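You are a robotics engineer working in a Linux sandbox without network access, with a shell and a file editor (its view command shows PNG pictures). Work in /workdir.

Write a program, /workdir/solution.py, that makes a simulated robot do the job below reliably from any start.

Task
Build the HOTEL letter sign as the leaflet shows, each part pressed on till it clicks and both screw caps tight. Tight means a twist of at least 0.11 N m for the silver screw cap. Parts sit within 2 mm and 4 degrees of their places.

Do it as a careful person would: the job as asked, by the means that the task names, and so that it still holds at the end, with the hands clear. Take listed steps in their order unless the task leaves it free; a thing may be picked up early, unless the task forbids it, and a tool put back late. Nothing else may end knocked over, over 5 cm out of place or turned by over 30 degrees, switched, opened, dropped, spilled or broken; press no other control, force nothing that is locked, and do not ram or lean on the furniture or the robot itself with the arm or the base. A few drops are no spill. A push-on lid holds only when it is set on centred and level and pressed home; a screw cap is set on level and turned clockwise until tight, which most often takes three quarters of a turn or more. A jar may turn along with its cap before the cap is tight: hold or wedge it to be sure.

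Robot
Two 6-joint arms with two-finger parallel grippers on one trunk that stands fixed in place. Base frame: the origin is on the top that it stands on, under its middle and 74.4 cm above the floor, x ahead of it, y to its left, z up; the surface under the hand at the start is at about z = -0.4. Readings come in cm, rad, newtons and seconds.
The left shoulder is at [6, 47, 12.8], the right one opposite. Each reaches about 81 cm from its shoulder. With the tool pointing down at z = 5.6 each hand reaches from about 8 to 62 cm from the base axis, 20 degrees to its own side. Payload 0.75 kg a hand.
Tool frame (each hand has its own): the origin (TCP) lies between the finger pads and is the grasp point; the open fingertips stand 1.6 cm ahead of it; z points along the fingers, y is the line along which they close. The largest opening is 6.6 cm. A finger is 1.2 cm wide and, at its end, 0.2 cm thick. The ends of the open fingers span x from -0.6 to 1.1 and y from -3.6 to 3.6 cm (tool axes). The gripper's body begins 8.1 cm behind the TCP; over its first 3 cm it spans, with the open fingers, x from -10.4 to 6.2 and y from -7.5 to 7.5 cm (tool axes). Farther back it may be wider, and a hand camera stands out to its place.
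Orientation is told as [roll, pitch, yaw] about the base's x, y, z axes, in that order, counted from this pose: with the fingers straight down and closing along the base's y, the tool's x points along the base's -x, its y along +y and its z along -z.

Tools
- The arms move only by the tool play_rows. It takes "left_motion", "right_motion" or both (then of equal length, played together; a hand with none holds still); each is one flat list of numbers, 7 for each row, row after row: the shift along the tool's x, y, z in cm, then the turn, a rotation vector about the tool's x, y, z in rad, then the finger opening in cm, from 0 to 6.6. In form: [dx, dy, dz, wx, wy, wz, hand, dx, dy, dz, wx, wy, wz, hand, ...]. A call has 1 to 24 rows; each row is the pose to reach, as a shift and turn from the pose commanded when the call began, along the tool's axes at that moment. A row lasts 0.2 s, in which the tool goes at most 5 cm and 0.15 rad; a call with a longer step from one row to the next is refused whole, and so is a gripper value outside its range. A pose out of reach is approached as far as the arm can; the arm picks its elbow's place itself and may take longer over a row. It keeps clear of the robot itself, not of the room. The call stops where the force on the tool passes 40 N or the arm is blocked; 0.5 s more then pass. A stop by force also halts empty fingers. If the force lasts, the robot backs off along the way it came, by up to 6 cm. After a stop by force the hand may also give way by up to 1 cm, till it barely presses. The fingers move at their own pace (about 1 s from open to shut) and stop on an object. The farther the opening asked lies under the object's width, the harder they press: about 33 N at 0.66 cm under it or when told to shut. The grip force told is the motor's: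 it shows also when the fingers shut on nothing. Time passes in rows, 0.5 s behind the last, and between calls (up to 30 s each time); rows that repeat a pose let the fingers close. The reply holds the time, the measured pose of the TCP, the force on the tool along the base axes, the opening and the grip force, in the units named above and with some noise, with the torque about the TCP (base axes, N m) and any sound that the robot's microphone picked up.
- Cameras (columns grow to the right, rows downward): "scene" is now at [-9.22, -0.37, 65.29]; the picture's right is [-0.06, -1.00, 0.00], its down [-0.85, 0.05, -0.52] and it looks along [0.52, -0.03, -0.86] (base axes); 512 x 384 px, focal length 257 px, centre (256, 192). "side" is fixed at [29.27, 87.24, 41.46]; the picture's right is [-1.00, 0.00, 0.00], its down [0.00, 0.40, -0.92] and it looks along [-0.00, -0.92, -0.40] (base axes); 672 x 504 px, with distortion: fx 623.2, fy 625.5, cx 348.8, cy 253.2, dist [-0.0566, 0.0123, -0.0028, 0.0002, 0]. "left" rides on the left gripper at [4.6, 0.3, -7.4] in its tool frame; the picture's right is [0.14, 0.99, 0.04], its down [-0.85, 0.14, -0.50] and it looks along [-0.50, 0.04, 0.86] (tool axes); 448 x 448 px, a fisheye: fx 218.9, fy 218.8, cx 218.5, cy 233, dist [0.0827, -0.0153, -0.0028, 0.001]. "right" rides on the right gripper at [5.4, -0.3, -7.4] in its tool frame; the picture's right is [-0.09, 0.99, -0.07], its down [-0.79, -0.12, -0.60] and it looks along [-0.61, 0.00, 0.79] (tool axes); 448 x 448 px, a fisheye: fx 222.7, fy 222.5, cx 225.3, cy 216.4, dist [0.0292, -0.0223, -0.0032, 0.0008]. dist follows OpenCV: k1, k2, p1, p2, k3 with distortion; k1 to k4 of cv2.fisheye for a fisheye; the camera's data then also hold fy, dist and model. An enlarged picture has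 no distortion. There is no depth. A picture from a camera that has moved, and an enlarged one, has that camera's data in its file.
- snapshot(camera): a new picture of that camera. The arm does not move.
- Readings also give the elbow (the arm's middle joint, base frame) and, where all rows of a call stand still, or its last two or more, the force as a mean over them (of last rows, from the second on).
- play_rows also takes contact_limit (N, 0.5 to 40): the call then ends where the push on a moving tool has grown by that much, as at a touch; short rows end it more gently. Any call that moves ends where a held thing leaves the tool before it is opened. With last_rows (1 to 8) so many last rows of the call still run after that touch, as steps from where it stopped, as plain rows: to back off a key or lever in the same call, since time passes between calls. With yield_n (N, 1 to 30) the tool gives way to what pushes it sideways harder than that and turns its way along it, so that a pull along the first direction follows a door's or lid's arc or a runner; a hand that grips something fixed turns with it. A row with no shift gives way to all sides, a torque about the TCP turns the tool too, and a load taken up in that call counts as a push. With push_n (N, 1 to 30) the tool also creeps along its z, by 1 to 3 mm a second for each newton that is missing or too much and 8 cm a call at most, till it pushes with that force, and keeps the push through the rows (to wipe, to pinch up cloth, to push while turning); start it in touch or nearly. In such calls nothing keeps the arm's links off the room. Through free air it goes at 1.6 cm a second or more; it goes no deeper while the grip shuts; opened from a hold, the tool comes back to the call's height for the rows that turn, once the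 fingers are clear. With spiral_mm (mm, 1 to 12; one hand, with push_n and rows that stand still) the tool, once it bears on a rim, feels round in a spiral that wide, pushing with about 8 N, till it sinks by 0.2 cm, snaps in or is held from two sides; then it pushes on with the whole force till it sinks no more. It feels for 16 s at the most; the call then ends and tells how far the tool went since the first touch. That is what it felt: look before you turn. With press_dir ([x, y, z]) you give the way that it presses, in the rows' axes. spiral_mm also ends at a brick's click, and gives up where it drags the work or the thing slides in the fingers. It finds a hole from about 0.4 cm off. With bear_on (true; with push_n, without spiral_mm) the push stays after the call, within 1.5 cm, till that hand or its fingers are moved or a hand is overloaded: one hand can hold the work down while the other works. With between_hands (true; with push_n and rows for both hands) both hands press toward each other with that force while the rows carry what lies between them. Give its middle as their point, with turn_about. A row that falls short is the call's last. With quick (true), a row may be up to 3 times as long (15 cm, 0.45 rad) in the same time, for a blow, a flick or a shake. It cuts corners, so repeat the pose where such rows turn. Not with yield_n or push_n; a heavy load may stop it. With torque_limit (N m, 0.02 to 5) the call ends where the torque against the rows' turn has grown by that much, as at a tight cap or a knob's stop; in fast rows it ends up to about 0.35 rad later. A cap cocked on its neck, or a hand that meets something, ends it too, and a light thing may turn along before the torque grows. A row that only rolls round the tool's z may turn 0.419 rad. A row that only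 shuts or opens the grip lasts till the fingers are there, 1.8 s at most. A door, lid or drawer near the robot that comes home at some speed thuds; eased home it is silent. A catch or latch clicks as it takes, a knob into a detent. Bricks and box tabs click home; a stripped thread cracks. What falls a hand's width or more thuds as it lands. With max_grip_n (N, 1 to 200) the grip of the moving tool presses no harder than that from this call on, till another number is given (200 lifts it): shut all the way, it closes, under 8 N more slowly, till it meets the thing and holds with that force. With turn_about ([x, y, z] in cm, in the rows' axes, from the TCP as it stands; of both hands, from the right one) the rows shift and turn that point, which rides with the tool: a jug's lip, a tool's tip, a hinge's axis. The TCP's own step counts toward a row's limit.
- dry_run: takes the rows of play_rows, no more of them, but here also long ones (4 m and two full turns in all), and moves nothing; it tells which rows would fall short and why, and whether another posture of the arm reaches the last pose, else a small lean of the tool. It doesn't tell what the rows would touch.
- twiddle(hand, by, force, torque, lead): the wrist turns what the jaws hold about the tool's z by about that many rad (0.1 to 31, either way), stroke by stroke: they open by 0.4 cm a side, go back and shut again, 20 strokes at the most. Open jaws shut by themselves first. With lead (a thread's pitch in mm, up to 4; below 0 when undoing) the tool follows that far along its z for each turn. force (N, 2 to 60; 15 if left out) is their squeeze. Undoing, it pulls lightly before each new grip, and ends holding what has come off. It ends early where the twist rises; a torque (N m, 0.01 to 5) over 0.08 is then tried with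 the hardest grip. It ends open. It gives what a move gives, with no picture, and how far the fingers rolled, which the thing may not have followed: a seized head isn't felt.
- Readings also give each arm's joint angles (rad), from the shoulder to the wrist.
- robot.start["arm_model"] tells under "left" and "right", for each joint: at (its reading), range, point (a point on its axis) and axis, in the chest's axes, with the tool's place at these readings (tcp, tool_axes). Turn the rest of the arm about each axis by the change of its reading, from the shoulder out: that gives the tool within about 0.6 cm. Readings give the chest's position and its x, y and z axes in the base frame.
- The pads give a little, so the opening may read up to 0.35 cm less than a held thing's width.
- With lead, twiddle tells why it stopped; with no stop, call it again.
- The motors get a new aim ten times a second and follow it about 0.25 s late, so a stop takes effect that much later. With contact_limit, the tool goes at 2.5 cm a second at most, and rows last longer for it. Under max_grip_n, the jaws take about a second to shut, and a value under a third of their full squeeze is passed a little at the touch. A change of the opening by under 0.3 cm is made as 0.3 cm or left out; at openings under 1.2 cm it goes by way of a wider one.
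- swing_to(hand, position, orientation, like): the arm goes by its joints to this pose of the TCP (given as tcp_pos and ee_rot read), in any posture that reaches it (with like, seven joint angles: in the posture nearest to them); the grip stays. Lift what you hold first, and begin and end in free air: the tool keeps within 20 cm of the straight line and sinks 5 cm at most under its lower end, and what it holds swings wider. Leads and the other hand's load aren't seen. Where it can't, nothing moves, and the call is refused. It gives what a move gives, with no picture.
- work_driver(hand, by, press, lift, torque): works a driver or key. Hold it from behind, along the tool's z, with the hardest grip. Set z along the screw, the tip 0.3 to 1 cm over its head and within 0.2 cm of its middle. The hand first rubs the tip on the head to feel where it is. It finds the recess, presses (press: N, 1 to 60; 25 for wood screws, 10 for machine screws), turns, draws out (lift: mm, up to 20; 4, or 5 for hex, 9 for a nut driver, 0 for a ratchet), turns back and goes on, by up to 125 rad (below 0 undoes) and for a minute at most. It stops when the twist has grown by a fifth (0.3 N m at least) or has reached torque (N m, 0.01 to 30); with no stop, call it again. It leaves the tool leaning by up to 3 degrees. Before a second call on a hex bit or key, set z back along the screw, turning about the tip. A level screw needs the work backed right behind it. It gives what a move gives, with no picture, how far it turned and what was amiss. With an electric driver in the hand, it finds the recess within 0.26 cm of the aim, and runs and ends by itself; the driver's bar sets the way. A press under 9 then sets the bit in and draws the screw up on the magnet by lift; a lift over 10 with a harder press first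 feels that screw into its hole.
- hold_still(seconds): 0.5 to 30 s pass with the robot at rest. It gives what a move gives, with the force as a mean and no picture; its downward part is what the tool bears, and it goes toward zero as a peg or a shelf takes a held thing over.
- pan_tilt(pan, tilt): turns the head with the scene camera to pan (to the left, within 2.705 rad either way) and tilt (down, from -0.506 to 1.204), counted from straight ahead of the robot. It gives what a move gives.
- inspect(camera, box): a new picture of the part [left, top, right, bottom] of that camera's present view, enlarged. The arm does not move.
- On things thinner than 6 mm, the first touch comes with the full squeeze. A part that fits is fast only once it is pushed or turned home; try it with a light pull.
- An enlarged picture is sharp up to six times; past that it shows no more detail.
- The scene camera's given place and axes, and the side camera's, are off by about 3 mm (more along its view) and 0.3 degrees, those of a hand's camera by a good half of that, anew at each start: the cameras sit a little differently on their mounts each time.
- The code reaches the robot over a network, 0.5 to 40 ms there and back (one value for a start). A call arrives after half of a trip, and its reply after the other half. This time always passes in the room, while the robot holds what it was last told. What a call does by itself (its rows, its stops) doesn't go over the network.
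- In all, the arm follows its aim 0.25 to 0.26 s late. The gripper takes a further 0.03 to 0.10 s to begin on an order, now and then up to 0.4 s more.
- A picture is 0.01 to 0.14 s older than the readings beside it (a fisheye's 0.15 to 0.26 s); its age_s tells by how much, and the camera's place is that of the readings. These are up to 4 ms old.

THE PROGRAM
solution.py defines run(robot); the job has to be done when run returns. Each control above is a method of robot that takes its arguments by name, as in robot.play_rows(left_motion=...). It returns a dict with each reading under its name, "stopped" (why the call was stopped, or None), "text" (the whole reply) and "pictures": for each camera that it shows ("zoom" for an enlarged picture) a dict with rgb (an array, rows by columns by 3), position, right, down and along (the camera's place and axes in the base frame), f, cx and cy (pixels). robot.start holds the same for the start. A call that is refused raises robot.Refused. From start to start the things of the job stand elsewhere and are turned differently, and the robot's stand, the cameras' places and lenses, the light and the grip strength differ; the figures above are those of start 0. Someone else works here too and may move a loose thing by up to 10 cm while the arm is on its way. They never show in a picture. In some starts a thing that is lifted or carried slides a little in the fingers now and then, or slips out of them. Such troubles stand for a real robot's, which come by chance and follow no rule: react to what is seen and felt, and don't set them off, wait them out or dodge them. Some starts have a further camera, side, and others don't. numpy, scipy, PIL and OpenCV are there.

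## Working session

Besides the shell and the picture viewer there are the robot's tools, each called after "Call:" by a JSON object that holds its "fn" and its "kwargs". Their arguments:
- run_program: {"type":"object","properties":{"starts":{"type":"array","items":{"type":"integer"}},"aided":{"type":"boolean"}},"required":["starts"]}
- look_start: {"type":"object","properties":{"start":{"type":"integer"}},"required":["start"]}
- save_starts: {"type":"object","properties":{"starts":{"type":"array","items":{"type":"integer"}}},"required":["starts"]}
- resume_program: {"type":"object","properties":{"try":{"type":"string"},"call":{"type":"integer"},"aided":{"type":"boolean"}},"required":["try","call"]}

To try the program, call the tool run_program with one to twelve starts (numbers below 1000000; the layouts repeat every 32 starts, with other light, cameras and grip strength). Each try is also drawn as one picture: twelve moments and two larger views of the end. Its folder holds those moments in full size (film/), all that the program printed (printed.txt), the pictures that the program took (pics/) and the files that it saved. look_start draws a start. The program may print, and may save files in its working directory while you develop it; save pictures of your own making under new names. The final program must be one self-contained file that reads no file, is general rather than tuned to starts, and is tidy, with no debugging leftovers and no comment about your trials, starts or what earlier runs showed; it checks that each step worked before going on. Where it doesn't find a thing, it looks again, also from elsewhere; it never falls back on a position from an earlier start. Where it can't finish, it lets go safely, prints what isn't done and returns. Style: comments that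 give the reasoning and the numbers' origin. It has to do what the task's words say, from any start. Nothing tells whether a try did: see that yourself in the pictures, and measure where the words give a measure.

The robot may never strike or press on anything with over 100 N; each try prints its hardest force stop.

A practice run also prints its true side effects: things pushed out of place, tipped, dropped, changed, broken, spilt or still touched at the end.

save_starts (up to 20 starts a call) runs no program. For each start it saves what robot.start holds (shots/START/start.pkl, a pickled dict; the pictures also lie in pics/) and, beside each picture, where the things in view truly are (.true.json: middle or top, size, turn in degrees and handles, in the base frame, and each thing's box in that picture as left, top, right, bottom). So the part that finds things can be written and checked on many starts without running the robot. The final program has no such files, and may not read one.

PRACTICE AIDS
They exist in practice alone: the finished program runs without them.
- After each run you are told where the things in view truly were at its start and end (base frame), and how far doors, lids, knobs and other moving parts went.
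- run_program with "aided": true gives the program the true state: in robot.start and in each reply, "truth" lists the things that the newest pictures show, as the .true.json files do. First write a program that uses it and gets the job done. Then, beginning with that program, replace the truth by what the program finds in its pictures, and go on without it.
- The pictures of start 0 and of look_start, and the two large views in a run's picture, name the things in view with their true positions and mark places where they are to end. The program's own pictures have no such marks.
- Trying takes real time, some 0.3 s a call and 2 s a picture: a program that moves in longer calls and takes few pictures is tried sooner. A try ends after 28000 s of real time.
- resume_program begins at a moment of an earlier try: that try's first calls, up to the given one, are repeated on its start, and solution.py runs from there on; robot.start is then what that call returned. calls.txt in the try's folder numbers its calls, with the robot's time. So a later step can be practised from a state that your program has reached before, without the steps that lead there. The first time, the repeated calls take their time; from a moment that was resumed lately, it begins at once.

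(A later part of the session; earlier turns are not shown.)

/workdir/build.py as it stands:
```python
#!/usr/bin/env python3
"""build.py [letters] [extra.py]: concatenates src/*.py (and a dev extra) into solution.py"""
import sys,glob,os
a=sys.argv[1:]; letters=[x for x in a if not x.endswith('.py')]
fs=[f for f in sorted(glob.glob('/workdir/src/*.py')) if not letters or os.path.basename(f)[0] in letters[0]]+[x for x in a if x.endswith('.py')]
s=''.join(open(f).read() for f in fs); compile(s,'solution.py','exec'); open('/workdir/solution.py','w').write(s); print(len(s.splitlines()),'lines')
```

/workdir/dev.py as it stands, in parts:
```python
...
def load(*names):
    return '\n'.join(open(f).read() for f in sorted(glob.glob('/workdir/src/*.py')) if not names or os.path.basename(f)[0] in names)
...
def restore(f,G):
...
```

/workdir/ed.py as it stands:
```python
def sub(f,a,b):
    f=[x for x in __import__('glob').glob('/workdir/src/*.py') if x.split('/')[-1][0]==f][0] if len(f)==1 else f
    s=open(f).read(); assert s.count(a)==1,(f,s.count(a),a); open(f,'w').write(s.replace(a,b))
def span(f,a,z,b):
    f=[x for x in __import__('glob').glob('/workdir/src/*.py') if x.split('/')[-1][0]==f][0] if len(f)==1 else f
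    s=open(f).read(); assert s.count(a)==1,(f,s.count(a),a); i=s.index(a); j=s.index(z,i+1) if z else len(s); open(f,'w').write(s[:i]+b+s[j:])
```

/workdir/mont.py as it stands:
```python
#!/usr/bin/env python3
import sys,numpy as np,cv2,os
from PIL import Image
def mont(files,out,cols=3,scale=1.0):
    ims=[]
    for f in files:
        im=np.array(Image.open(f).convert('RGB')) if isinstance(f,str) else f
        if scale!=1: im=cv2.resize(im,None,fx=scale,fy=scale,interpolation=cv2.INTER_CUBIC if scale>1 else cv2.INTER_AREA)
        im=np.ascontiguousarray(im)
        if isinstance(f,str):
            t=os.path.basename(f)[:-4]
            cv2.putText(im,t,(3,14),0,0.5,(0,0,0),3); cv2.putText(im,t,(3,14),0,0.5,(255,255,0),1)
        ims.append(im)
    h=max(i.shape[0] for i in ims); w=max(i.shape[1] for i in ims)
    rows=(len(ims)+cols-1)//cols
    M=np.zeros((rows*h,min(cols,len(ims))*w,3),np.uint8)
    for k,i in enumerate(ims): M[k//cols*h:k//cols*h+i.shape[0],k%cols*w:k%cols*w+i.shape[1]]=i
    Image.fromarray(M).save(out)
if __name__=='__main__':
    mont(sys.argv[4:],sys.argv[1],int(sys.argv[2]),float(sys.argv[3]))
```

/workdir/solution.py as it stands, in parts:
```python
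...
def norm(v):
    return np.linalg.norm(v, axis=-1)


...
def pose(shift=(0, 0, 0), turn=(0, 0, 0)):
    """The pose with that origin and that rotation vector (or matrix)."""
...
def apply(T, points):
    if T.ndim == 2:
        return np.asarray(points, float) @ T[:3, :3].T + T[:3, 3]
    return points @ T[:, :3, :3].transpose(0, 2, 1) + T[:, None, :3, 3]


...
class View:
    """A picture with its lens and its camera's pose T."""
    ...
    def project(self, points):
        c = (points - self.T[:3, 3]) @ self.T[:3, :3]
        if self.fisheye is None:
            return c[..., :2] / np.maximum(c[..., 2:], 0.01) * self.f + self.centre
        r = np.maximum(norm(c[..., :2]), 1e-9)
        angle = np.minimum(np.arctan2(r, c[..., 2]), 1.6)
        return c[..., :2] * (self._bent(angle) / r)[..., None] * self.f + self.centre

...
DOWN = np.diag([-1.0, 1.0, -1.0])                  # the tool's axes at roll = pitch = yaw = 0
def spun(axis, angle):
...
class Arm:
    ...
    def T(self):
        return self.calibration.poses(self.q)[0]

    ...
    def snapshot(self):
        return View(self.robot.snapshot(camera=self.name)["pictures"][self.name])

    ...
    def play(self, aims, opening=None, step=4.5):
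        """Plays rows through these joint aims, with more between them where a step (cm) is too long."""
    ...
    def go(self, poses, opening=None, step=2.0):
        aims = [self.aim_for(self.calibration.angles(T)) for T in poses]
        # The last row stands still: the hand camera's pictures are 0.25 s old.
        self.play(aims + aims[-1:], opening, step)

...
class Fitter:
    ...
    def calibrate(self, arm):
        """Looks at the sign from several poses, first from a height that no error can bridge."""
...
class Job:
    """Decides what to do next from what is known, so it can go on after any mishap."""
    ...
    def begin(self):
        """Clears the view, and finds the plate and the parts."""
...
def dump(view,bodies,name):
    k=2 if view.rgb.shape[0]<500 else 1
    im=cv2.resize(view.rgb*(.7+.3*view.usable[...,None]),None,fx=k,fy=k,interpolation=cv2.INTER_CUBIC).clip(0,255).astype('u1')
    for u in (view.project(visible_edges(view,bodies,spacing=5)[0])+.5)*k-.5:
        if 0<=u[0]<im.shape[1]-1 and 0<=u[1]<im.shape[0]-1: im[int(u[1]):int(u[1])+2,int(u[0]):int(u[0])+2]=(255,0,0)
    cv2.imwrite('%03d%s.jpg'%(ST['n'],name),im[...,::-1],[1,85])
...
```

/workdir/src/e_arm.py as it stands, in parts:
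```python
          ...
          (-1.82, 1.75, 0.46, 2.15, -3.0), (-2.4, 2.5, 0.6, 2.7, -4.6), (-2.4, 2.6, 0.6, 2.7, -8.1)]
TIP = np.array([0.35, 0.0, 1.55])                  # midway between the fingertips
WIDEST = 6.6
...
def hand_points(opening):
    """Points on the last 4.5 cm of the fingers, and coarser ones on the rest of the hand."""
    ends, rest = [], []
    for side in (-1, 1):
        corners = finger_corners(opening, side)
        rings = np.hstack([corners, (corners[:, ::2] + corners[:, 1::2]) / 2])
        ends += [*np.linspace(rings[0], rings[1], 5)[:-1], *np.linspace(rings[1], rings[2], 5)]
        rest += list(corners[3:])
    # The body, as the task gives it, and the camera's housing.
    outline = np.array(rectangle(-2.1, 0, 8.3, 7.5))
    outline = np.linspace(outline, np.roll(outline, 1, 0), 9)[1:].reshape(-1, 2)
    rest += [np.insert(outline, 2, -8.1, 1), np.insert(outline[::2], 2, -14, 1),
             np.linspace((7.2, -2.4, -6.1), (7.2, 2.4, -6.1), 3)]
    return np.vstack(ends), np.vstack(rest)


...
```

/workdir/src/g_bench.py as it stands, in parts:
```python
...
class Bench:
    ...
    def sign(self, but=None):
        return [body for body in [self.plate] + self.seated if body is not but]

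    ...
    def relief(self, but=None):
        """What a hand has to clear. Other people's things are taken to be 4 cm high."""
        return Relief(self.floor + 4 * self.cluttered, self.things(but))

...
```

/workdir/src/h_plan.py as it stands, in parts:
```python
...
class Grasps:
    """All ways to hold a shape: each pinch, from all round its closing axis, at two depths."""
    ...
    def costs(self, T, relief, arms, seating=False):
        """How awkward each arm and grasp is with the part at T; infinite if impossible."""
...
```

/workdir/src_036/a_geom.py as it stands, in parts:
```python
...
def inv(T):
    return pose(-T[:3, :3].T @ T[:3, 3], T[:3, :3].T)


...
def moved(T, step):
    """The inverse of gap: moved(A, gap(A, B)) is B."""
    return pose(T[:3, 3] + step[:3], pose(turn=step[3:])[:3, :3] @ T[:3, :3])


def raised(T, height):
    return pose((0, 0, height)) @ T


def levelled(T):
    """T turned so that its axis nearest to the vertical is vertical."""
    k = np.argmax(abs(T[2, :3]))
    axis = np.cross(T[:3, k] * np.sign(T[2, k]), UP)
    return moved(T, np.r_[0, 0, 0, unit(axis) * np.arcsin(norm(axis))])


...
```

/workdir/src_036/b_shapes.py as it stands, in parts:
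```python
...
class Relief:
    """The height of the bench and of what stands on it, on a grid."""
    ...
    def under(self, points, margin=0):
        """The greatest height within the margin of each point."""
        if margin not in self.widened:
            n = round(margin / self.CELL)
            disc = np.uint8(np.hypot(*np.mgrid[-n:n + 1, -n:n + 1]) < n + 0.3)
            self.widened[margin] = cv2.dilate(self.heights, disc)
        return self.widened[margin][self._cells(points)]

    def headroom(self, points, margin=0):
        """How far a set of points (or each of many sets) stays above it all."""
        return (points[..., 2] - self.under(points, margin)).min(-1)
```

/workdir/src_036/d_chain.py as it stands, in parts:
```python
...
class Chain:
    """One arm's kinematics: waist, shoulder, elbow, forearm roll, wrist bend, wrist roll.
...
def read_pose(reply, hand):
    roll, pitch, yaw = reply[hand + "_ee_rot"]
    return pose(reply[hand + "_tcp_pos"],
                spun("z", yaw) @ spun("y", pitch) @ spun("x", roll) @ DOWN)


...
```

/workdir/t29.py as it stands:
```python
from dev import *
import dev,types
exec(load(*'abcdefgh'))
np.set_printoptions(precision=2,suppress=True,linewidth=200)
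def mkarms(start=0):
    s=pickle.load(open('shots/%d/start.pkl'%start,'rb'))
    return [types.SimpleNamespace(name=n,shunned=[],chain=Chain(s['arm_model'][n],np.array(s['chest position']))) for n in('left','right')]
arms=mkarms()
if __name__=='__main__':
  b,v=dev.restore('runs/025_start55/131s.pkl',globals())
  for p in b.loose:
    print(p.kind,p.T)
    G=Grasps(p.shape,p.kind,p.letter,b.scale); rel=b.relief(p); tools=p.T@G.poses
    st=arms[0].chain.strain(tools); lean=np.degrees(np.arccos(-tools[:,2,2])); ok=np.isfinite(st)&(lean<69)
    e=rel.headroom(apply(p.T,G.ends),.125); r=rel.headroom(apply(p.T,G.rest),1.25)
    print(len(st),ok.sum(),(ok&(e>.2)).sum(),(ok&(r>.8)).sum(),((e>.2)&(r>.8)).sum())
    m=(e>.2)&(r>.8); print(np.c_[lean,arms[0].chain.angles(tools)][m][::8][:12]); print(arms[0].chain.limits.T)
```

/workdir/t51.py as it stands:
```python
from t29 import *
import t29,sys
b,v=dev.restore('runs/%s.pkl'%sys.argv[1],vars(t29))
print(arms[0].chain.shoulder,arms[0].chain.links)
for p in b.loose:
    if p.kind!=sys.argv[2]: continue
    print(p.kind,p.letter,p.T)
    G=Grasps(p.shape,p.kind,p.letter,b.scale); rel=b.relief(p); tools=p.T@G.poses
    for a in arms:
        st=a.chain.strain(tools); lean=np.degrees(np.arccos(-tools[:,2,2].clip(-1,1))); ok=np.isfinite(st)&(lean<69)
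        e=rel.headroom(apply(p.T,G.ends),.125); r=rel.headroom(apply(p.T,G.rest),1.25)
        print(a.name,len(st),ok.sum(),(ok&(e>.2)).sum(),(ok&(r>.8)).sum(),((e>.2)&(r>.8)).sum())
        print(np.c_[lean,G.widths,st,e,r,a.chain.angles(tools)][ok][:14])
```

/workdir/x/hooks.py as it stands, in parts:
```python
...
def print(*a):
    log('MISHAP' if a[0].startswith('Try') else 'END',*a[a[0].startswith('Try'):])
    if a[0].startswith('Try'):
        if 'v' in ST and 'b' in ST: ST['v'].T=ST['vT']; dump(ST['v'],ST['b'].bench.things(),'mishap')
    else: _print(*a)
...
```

View /workdir/v/a.png

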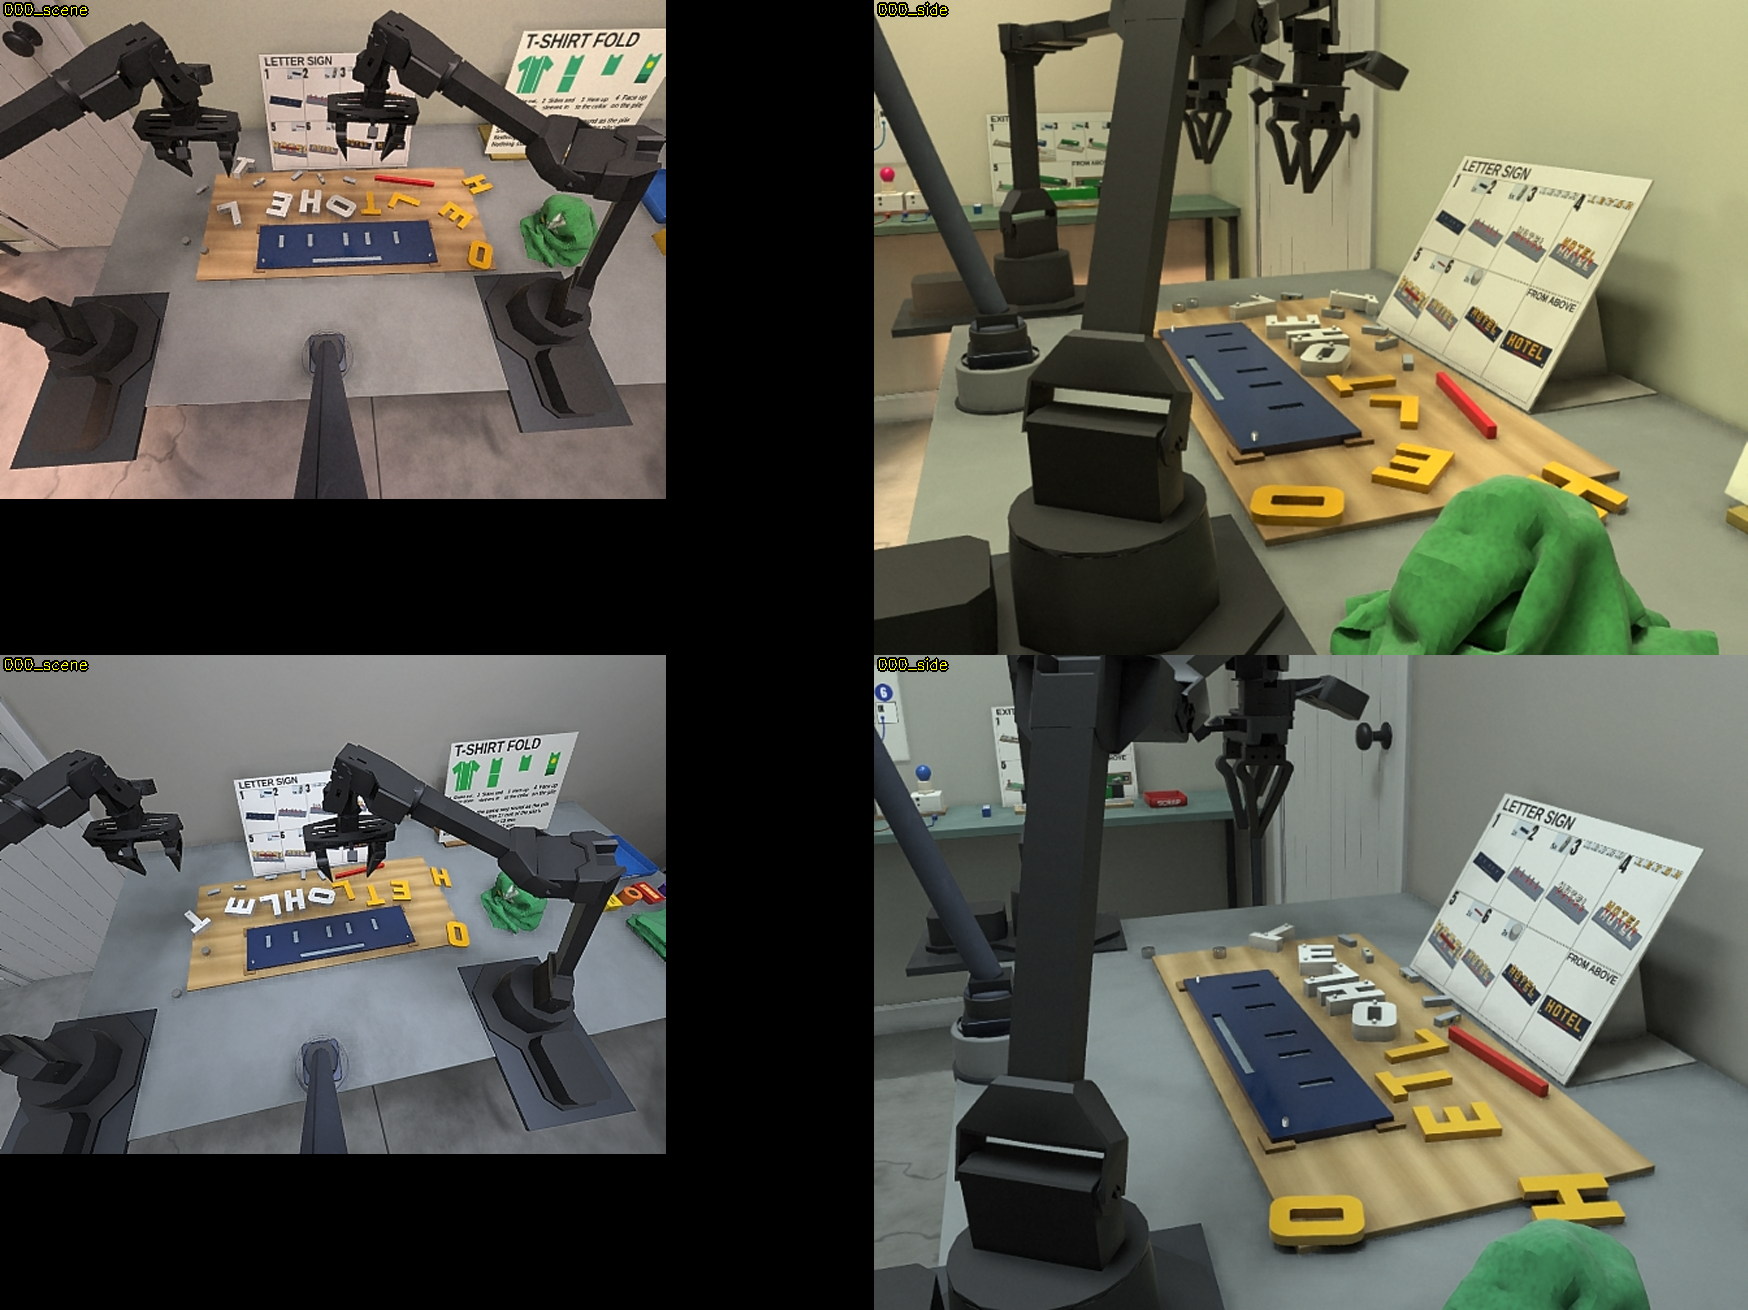

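```bash
cd /workdir && cp solution.py v/solution_041.py && cat > x/carve.py <<'EOF'
import pickle
def run(robot):
    job=Job(robot); job.begin(); arm=job.arms[0]; job.fitter.calibrate(arm); out=[]
    def shot():
        v=View(robot.snapshot(camera='scene')['pictures']['scene']); v.T=job.camera
        p=apply(arm.T,np.array([-2,0,-8.])); u=v.project(p); r=20*v.f[0]/norm(p-v.T[:3,3])
        z=robot.inspect(camera='scene',box=[float(x) for x in (max(0,u[0]-r),max(0,u[1]-.75*r),u[0]+r,u[1]+.75*r)])['pictures']['zoom']
        out.append((z,job.camera,arm.T,arm.width))
    for roll in (-2.2,-1.57,-.8,0,.8,1.57,2.2):
        arm.go([pose((24,2,20),spun('z',-1.2)@spun('y',-1.1)@DOWN@spun('z',roll))],2.5); arm.play([arm.aim]*3); shot()
    for roll in (-2.2,-1.57,-.8,0,.8):
        arm.go([pose((26,10,14),spun('z',roll)@DOWN)],2.5); arm.play([arm.aim]*3); shot()
    for roll in (-1.57,0):
        arm.go([pose((30,14,14),spun('y',.6)@spun('z',roll)@DOWN)],2.5); arm.play([arm.aim]*3); shot()
    for roll in (-1.57,0):
        arm.go([pose((36,10,14),spun('y',-.7)@spun('z',roll)@DOWN)],2.5); arm.play([arm.aim]*3); shot()
    pickle.dump(out,open('carve.pkl','wb'))
EOF
./build.py x/carve.py
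```

```text
2289 lines
```

Call:
{"fn": "run_program", "kwargs": {"starts": [130], "aided": true}}

```text
start 130: the program ran to its end; ended at 114 s after 94 calls; force stops 0; side effects: none; picture: runs/042_start130/film.png
truly, at the start (base frame, cm): grey light module middle [49.6, 26.7, 0.9], turned 20.0 degrees; grey light module middle [50.2, 19.0, 1.1], turned -8.0 degrees; grey light module middle [53.0, 9.7, 0.9], turned -176.0 degrees; grey light module middle [52.8, -0.3, 0.9], turned 93.0 degrees; grey light module middle [51.7, -6.0, 0.9], turned -82.0 degrees; white letter h block middle [42.3, 2.9, 1.6], turned 93.0 degrees; white letter o block middle [42.7, -5.0, 1.6], turned 160.0 degrees; white letter t block middle [39.2, 30.2, 1.6], turned 132.0 degrees; white letter e block middle [42.3, 18.3, 1.6], turned -14.0 degrees; white letter l block middle [41.1, 9.9, 1.6], turned 97.0 degrees; yellow letter h face middle [46.2, -42.9, 0.5], turned 80.0 degrees; yellow letter o face middle [25.5, -39.5, 0.9], turned -105.0 degrees; yellow letter t face middle [41.9, -20.2, 0.9], turned 92.0 degrees; yellow letter e face middle [42.5, -28.7, 0.9], turned 81.0 degrees; yellow letter l face middle [44.5, -11.6, 0.9], turned 98.0 degrees; red light bar middle [51.9, -18.2, 1.2], turned -80.0 degrees
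truly, at the end (base frame, cm): grey light module middle [49.6, 26.7, 0.9], turned 20.0 degrees; grey light module middle [50.2, 19.0, 1.1], turned -8.0 degrees; grey light module middle [53.0, 9.7, 0.9], turned -176.0 degrees; grey light module middle [52.8, -0.3, 0.9], turned 93.0 degrees; grey light module middle [51.7, -6.0, 0.9], turned -82.0 degrees; white letter h block middle [42.3, 2.9, 1.6], turned 93.0 degrees; white letter o block middle [42.7, -5.0, 1.6], turned 160.0 degrees; white letter t block middle [39.2, 30.2, 1.6], turned 132.0 degrees; white letter e block middle [42.3, 18.3, 1.6], turned -14.0 degrees; white letter l block middle [41.1, 9.9, 1.6], turned 97.0 degrees; yellow letter h face middle [46.2, -42.9, 0.5], turned 80.0 degrees; yellow letter o face middle [25.5, -39.5, 0.9], turned -105.0 degrees; yellow letter t face middle [41.9, -20.2, 0.9], turned 92.0 degrees; yellow letter e face middle [42.5, -28.7, 0.9], turned 81.0 degrees; yellow letter l face middle [44.5, -11.6, 0.9], turned 98.0 degrees; red light bar middle [51.9, -18.2, 1.2], turned -80.0 degrees
```

```bash
cd /workdir && cat > t52.py <<'EOF'
from t29 import *
import itertools,sys
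D=pickle.load(open('runs/042_start130/carve.pkl','rb'))
BOX=eval(sys.argv[1])
ims=[]
for i in eval(sys.argv[2]):
    z,cam,T,w=D[i]
    v=View(z); v.T=cam; im=np.uint8(255*(v.rgb/255)**.5).copy()
    for box,col in zip(BOX,((255,0,0),(0,255,0),(0,0,255),(255,255,0),(255,0,255))):
        C=np.array(list(itertools.product(box[:2],box[2:4],box[4:])),float); u=v.project(apply(T,C))
        for a,b in itertools.combinations(range(8),2):
            if a^b in(1,2,4): cv2.line(im,np.int32(u[a].round()),np.int32(u[b].round()),col,1)
    ims.append(im)
mont(ims,'v/a.png',3,1.1)
EOF
python3 t52.py "[(-3,3,-7.5,7.5,-11,-8.1),(-10.4,-3,-2.5,2.5,-14,-8.1),(3,7.2,-2.4,2.4,-10,-6.1)]" "[0,1,2,3,4,5,7,8,10,12,13,14]"
```

```text
(no output)
```

View /workdir/v/a.png

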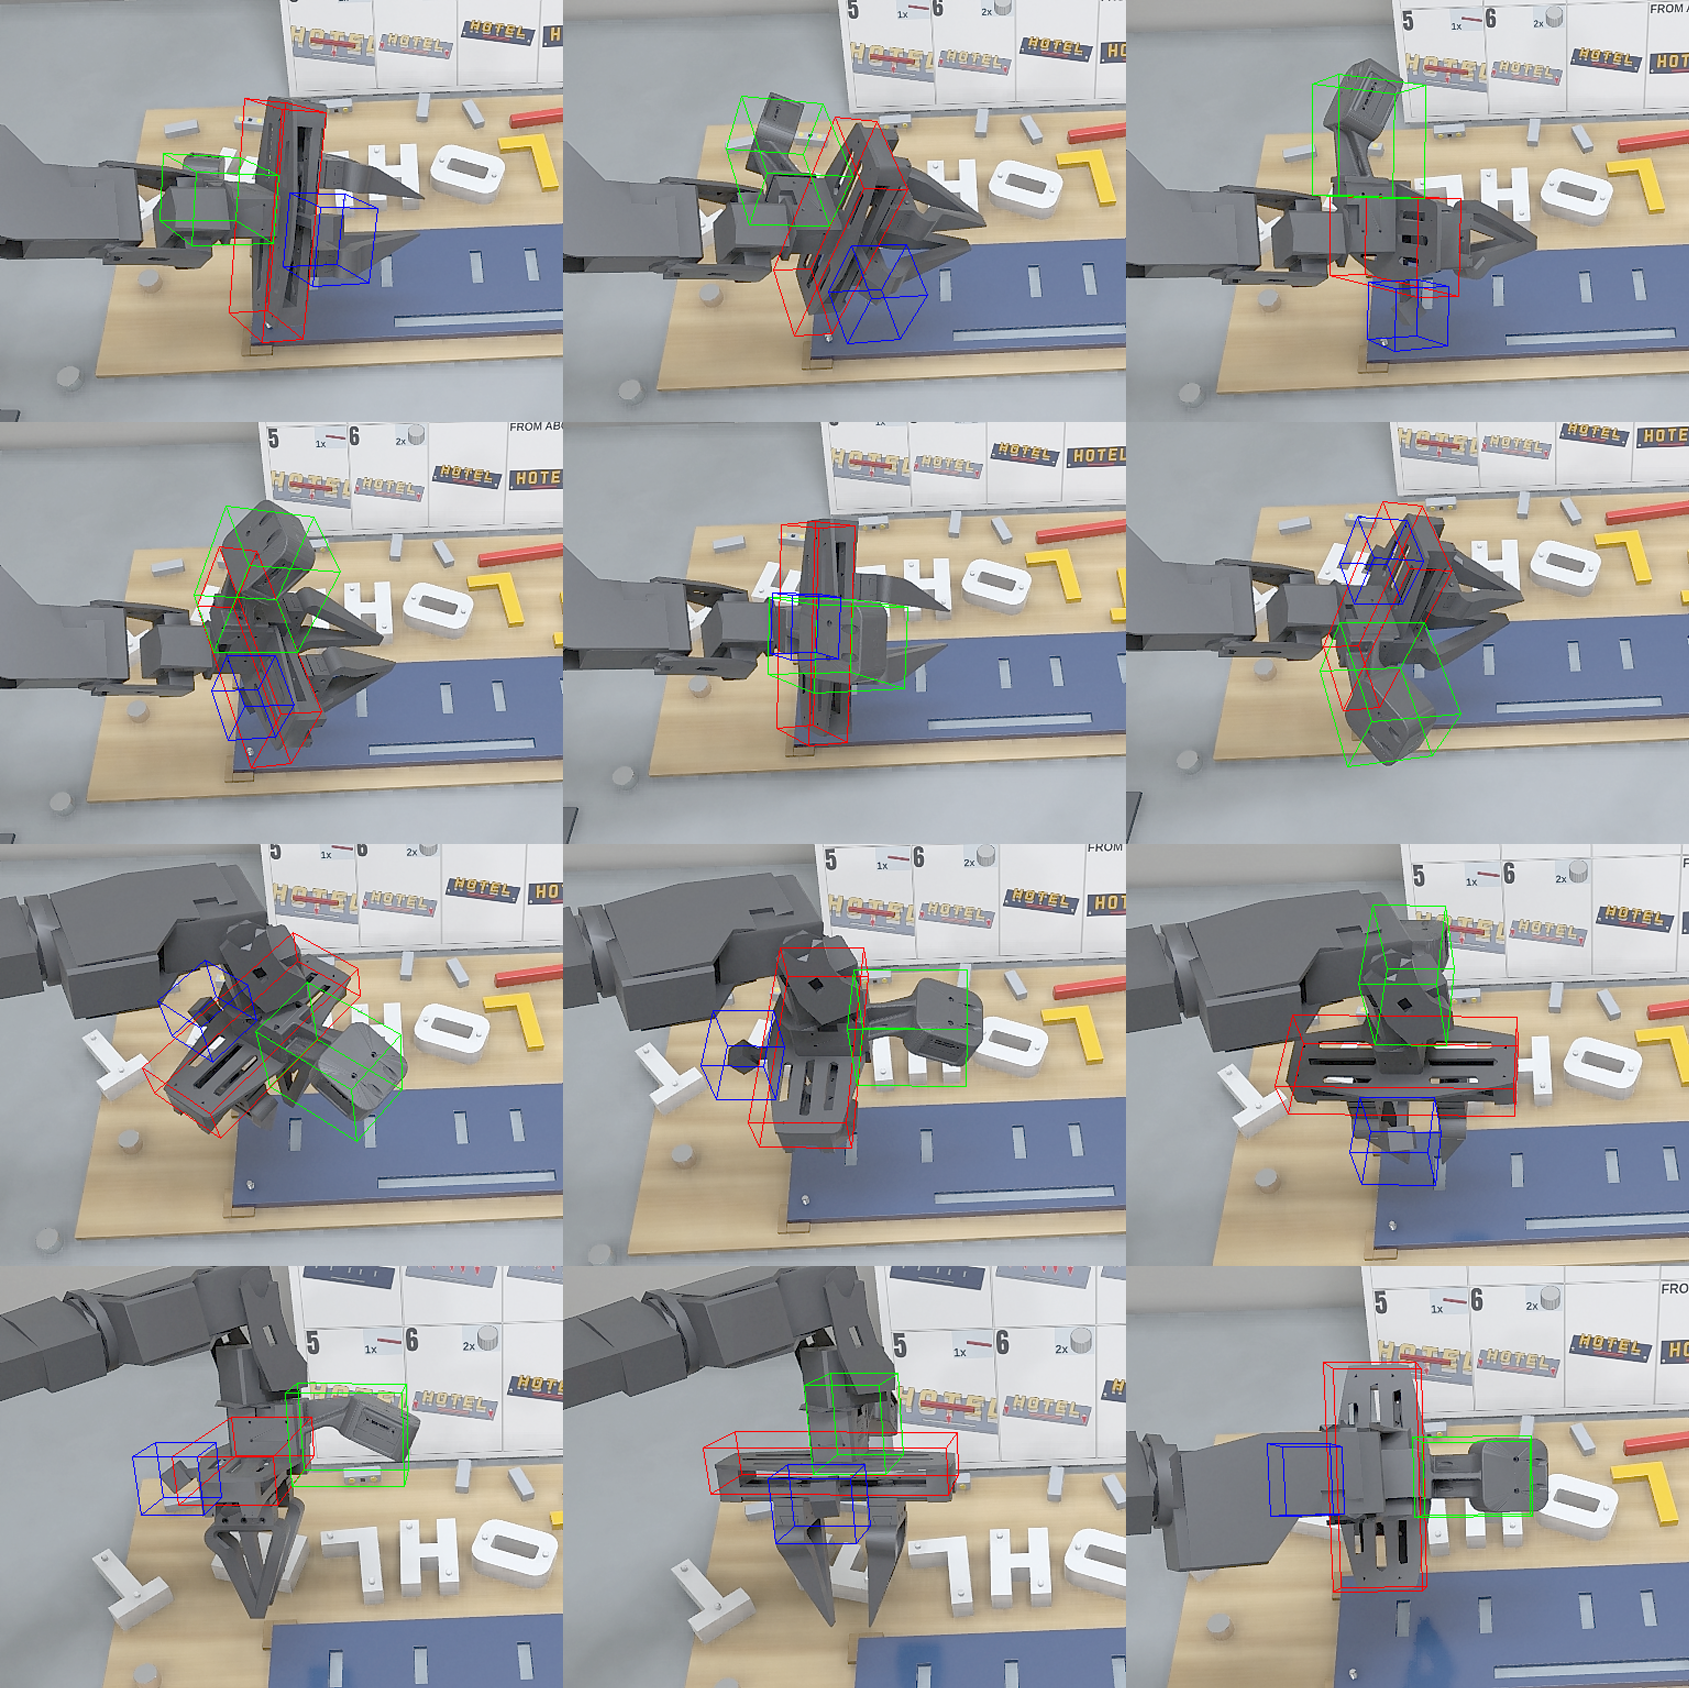

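```bash
cd /workdir && cat > t53.py <<'EOF'
from t29 import *
D=pickle.load(open('runs/042_start130/carve.pkl','rb'))
xs,ys,zs=np.arange(-13,9,.25),np.arange(-9,9.1,.25),np.arange(-19,2,.2)
P=np.stack(np.meshgrid(xs,ys,zs,indexing='ij'),-1).reshape(-1,3); miss=np.zeros(len(P))
for z,cam,T,w in D:
    v=View(z); v.T=cam; dark=cv2.dilate(np.uint8((v.rgb.max(2)<95)&(v.rgb[...,2]-v.rgb[...,0]<14)&(v.rgb[...,0]-v.rgb[...,2]<14)),np.ones((3,3)))
    dark=cv2.morphologyEx(dark,cv2.MORPH_CLOSE,np.ones((7,7)))
    u=np.int32(v.project(apply(T,P)).round()); ok=(u>=0).all(1)&(u[:,0]<dark.shape[1])&(u[:,1]<dark.shape[0])
    miss[ok]+=1-dark[u[ok,1],u[ok,0]]
O=(miss<1).reshape(len(xs),len(ys),len(zs)); F=np.where(O,zs,-99).max(2)
print('      '+' '.join('%5.1f'%y for y in ys[4:-3:4]))
for i in range(0,len(xs)-1,2): print('%5.1f '%xs[i]+' '.join('%5.1f'%f if f>-50 else '    .' for f in [F[i,j-2:j+3].max() for j in range(4,len(ys)-3,4)]))
print(ys[O.any((0,2))][[0,-1]])
M=[]
for d in glob.glob('shots/*/start.pkl'):
    s=pickle.load(open(d,'rb'))
    for n in('left','right'):
        m=(inv(read_pose(s,n))@View(s['pictures'][n]).T); M.append(np.r_[m[:3,3],m[:3,2]])
print(np.min(M,0),np.max(M,0))
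EOF
python3 t53.py
```

```text
       -8.0  -7.0  -6.0  -5.0  -4.0  -3.0  -2.0  -1.0   0.0   1.0   2.0   3.0   4.0   5.0   6.0   7.0   8.0
-13.0     .     .     .     .     .     .     .     .     .     .     .     .     .     .     .     .     .
-12.5     .     .     .     .     .     .     .     .     .     .     .     .     .     .     .     .     .
-12.0     .     .     .     .     .     .     .     .     .     .     .     .     .     .     .     .     .
-11.5     .     .     .     .     .     .     .     .     .     .     .     .     .     .     .     .     .
-11.0     .     .     .     .     .     . -10.8 -10.8 -10.8 -10.6 -10.8     .     .     .     .     .     .
-10.5     .     .     .     .     .     .  -9.6  -9.6  -9.6  -9.6  -9.8 -10.6     .     .     .     .     .
-10.0     .     .     .     .     .     .  -9.6  -9.6  -9.4  -9.2  -9.4  -9.8     .     .     .     .     .
 -9.5     .     .     .     .     .     .  -9.8  -9.8  -8.8  -9.0  -9.6  -9.8     .     .     .     .     .
 -9.0     .     .     .     .     .     . -10.0 -10.0  -8.8  -9.8  -9.8 -10.0     .     .     .     .     .
 -8.5     .     .     .     .     . -11.0 -10.4  -9.8  -9.6  -9.8  -9.8 -10.2     .     .     .     .     .
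 -8.0     .     .     .     .     . -11.2 -10.6 -10.0 -10.4  -9.6  -9.6 -10.6     .     .     .     .     .
 -7.5     .     .     .     .     . -11.2 -10.6 -10.6 -10.4 -10.2 -10.4 -10.8     .     .     .     .     .
 -7.0     .     .     .     .     .     . -11.0 -11.0 -10.4 -10.4 -10.6     .     .     .     .     .     .
 -6.5     .     .     .     .     .     . -11.4 -11.0 -10.6 -10.6 -10.8     .     .     .     .     .     .
 -6.0     .     .     .     .     .     .     . -11.2 -11.0 -11.0 -11.6     .     .     .     .     .     .
 -5.5     .     .     .     .     .     .     . -11.6 -11.4 -11.4     .     .     .     .     .     .     .
 -5.0     .     .     .     .     .     .     . -11.6 -11.4 -11.4     .     .     .     .     .     .     .
 -4.5     .     .     .     .     .     .     . -11.4 -11.4 -11.4     .     .     .     .     .     .     .
 -4.0     .     .     .     .     .     . -12.4 -10.4 -10.6 -11.0 -12.0     .     .     .     .     .     .
 -3.5     .     .     .     .     .     .  -9.2  -8.4  -8.2  -8.2  -8.8  -9.2     .     .     .     .     .
 -3.0     .     .     .  -8.4  -8.0  -8.4  -8.8  -8.4  -8.2  -8.2  -8.6  -9.2  -9.6     .     .     .     .
 -2.5     .  -8.8  -7.6  -7.6  -4.6  -4.6  -5.2  -5.6  -6.0  -6.4  -7.8  -7.6  -7.6  -8.4  -8.8  -9.0     .
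 -2.0  -8.2  -7.8  -7.8  -7.4  -3.4  -2.6  -2.4  -3.0  -3.0  -3.0  -2.8  -3.0  -3.6  -7.4  -7.8  -8.0  -9.4
 -1.5  -7.4  -7.0  -7.0  -7.2  -3.0  -1.6  -1.4  -6.2  -5.8  -2.8  -1.6  -2.0  -3.8  -7.2  -7.2  -7.2  -7.4
 -1.0  -8.0  -7.2  -6.8  -7.0  -3.0  -0.8  -0.2  -6.0  -5.8  -2.4  -0.6  -0.8  -3.8  -7.0  -7.0  -7.0  -7.4
 -0.5  -8.4  -7.0  -6.8  -7.0  -3.0  -0.6   0.6   0.6  -5.8  -2.2   0.8   0.6  -1.2  -6.8  -6.8  -6.8  -8.0
  0.0  -8.4  -7.0  -7.0     .  -2.8  -0.6   1.6   1.6  -6.0  -3.8   1.4   0.2  -1.6  -6.6  -7.0  -7.0  -8.2
  0.5  -8.4  -7.2  -7.2  -7.6  -4.0  -0.6   1.4   1.4  -6.0  -1.2   0.8  -0.4  -2.2  -6.8  -7.0  -7.0  -8.2
  1.0  -7.6  -7.2  -7.2  -7.2  -4.2  -0.6  -0.0  -7.0  -6.4  -1.0  -0.0  -0.8  -2.6  -7.0  -7.2  -7.2  -9.0
  1.5     .  -7.4  -7.4  -6.6  -3.0  -2.2  -1.8  -7.6  -3.4  -1.0  -1.0  -2.2  -3.2  -7.6  -7.4  -7.4     .
  2.0     .     .     .  -9.0  -3.6  -3.0  -2.8  -8.2  -4.0  -4.0  -3.4  -3.2  -3.8  -8.2  -8.4     .     .
  2.5     .     .     .     .     .  -4.0  -4.0  -8.2  -3.6  -5.6  -4.2  -4.2  -4.6     .     .     .     .
  3.0     .     .     .     .     .     .     .  -8.2  -7.6  -7.6     .  -6.4     .     .     .     .     .
  3.5     .     .     .     .     .     .     .  -8.2  -7.8     .     .     .     .     .     .     .     .
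  4.0     .     .     .     .     .     .     .  -8.0  -8.0     .     .     .     .     .     .     .     .
  4.5     .     .     .     .     .     .     .  -7.8  -7.8  -7.8     .     .     .     .     .     .     .
  5.0     .     .     .     .     .     .     .  -7.4  -7.4  -7.6     .     .     .     .     .     .     .
  5.5     .     .     .     .     .     .     .  -7.4  -7.4  -7.8     .     .     .     .     .     .     .
  6.0     .     .     .     .     .     .     .     .  -8.4     .     .     .     .     .     .     .     .
  6.5     .     .     .     .     .     .     .     .     .     .     .     .     .     .     .     .     .
  7.0     .     .     .     .     .     .     .     .     .     .     .     .     .     .     .     .     .
  7.5     .     .     .     .     .     .     .     .     .     .     .     .     .     .     .     .     .
  8.0     .     .     .     .     .     .     .     .     .     .     .     .     .     .     .     .     .
  8.5     .     .     .     .     .     .     .     .     .     .     .     .     .     .     .     .     .
[-7.5   7.75]
[ 4.23 -0.9  -7.66 -0.64 -0.1   0.76] [ 5.6   0.87 -6.94 -0.5   0.11  0.86]
```

```bash
cd /workdir && cat > t54.py <<'EOF'
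# Monte Carlo: parts moved by up to 10 cm; how often is there no grasp?
from dev import *
import dev,types,sys
exec(load(*'abcdefgh'))
np.set_printoptions(precision=1,suppress=True,linewidth=200)
s=pickle.load(open('shots/0/start.pkl','rb'))
arms=[types.SimpleNamespace(name=n,shunned=[],chain=Chain(s['arm_model'][n],np.array(s['chest position']))) for n in('left','right')]
L={}
for r in sorted(glob.glob('runs/03[1-46]_*')+glob.glob('runs/041_*')): L[int(r.split('start')[1])%32]=r
rng=np.random.default_rng(1); N=collections.Counter(); bad=[]
for k in sorted(L)[int(sys.argv[1])::2]:
    b,v=dev.restore(L[k]+'/001s.pkl',globals()); dev.restore.c.clear()
    bare=Relief(b.floor+4*b.cluttered,b.sign())
    for p in b.loose:
        rel=b.relief(p); G=Grasps(p.shape,p.kind,p.letter,b.scale)
        for i in range(12):
            a,d=rng.uniform(0,6.28),rng.uniform(4,10)*(i>0)
            T=moved(levelled(p.T),np.r_[d*np.cos(a),d*np.sin(a),0,0,0,rng.uniform(-.4,.4)]) if i else p.T
            pts=apply(T,p.shape.points); h=rel.under(pts,.25)
            if i:
                if np.ptp(h)>1 or h.max()>b.level+.3: continue
                T=raised(T,-rel.headroom(pts))
            ok=np.isfinite(G.costs(T,rel,arms)).any(); ok2=ok or np.isfinite(G.costs(T,bare,arms)).any()
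            N[i>0,'free' if ok else 'hemmed' if ok2 else 'none']+=1
            if not ok2: bad.append((L[k],i,p.kind,p.letter,T,apply(inv(b.plate.T),T[:3,3]),np.isfinite(G.costs(T,Relief(h.min(),[]),arms)).any()))
    Grasps.cache_clear()
print(N); pickle.dump(bad,open('v/bad%s.pkl'%sys.argv[1],'wb'))
EOF
export OMP_NUM_THREADS=1 OPENBLAS_NUM_THREADS=1; time (python3 t54.py 0 & python3 t54.py 1; wait)
python3 - <<'EOF'
from ed import *
span('e','    # The body, as the task gives it','    return np.vstack(ends)','''    for x0, x1, y, z in HAND:
        outline = np.array([(x0, -y, z), (x1, -y, z), (x1, y, z), (x0, y, z)])
        rest += [np.linspace(a, b, int(norm(b - a) / 2.2) + 2)[1:] for a, b in zip(outline, np.roll(outline, 1, 0))]
''')
sub('e','''TIP = np.array''','''# Cross-sections (x0, x1, half y, z) of the rest, from its outline in the scene camera's
# pictures: two each of the fingers' rail, the bracket and the hand camera, one of the wrist.
HAND = [(-3, 2.2, 7.7, -6.9), (-3, 2.2, 7.7, -10), (-11.2, -3, 2.7, -9.3), (-11.2, -3, 2.7, -14),
        (3, 6.3, 1.9, -6.5), (6.3, 7.2, 1.9, -7.8), (-4, 4, 4, -20)]
TIP = np.array''')
EOF
time (python3 t54.py 0 & python3 t54.py 1; wait)
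```

```text
Counter({(True, 'free'): 1163, (False, 'free'): 288, (True, 'none'): 5, (True, 'hemmed'): 4})
Counter({(True, 'free'): 1136, (False, 'free'): 287, (True, 'none'): 8, (True, 'hemmed'): 5, (False, 'hemmed'): 1})
Counter({(True, 'free'): 1166, (False, 'free'): 288, (True, 'none'): 4, (True, 'hemmed'): 2})
Counter({(True, 'free'): 1139, (False, 'free'): 287, (True, 'none'): 5, (True, 'hemmed'): 5, (False, 'hemmed'): 1})
real	1m21.024s
user	2m25.668s
sys	0m3.309s

real	1m22.689s
user	2m31.941s
sys	0m1.843s
```

```bash
cd /workdir && python3 - <<'EOF'
import pickle,numpy as np
np.set_printoptions(precision=1,suppress=True)
for k in(0,1):
    for r,i,kind,l,T,p,reach in pickle.load(open('v/bad%d.pkl'%k,'rb')): print(r,i,kind,l,T[:3,3],T[:3,1],p,reach)
EOF
sed -i 's/\[ok\]\[:14\]/[ok\&(r>-2)\&(e>0)][:8]/' t51.py; python3 t51.py 041_start130/040s module | tail -n +6; python3 t51.py 041_start138/080s block | tail -n +6; grep -l -E "isn't where it was|just been moved" runs/03[1-46]_*/log.txt runs/041*/log.txt | wc -l
```

```text
runs/041_start128 4 cap  [12.4 39.   1.1] [-0.1  1.  -0. ] [-42.6  -8.4  -0.4] False
runs/041_start136 11 cap  [15.4 45.2  1.1] [0. 1. 0.] [-24.7 -17.5  -0.4] False
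runs/034_start114 6 module  [56.9 23.5  0.3] [-0.8 -0.6  0. ] [-23.1  28.5  -1.2] True
runs/036_start124 2 cap  [11.1 39.   1.1] [0.4 0.9 0. ] [-36.  -13.6  -0.4] False
runs/036_start124 8 cap  [14.8 39.1  0.3] [-0.1  1.   0. ] [-35.5  -9.8  -1.2] True
runs/041_start133 11 cap  [12.7 38.9  1.1] [ 0.1  1.  -0. ] [-37.6 -12.8  -0.4] True
runs/036_start147 9 cap  [15.  45.   1.1] [0.1 1.  0. ] [-47.   -8.1  -0.4] False
runs/041_start149 8 module  [52.3 21.1  0.3] [-0.8 -0.6  0. ] [-27.2  27.9  -1.2] True
runs/036_start119 10 cap  [ 7.6 38.3  1.1] [-0.2  1.  -0. ] [-38.3 -17.4  -0.4] False
left 720 22 10 0 10
[[49.98  1.25  0.06  0.24 -1.26 -0.98  1.13  0.8   0.95  0.84 -1.44]
 [49.98  1.25  0.06  0.36 -1.15 -0.98  1.13  0.81  0.95  0.84 -1.44]
 [39.98  1.25  0.3   0.32  0.48 -0.94  1.17  0.62  0.65  0.96 -1.15]
 [39.98  1.25  0.28  0.46  0.61 -0.94  1.17  0.63  0.65  0.96 -1.15]
 [39.98  1.25  0.23  0.32  0.51 -0.95  1.16  0.66  0.66  0.94  1.97]
 [39.98  1.25  0.22  0.46  0.65 -0.95  1.16  0.67  0.66  0.94  1.96]]
right 720 25 11 0 10
[[49.98  1.25  0.17  0.24 -1.26  0.99  1.19  0.68 -0.93  0.99  1.49]
 [49.98  1.25  0.16  0.36 -1.15  1.    1.19  0.69 -0.93  0.99  1.49]
 [39.98  1.25  0.74  0.32  0.48  0.95  1.23  0.51 -0.67  1.09  1.24]
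 [39.98  1.25  0.71  0.46  0.61  0.95  1.23  0.52 -0.67  1.09  1.25]
 [39.98  1.25  0.59  0.32  0.51  0.96  1.22  0.55 -0.68  1.07 -1.87]
 [39.98  1.25  0.56  0.46  0.65  0.96  1.21  0.56 -0.68  1.08 -1.87]]
left 528 16 12 3 17
[[39.97  1.76  0.93  0.63  1.15 -0.44  0.9   1.17 -0.17  0.38  0.24]
 [39.97  1.76  0.93  1.05  2.02 -0.44  0.88  1.19 -0.17  0.38  0.24]
 [29.97  1.76  0.23  1.17  3.53 -0.45  0.87  1.13 -0.08  0.62  0.15]]
right 528 0 0 0 17
[]
27
```

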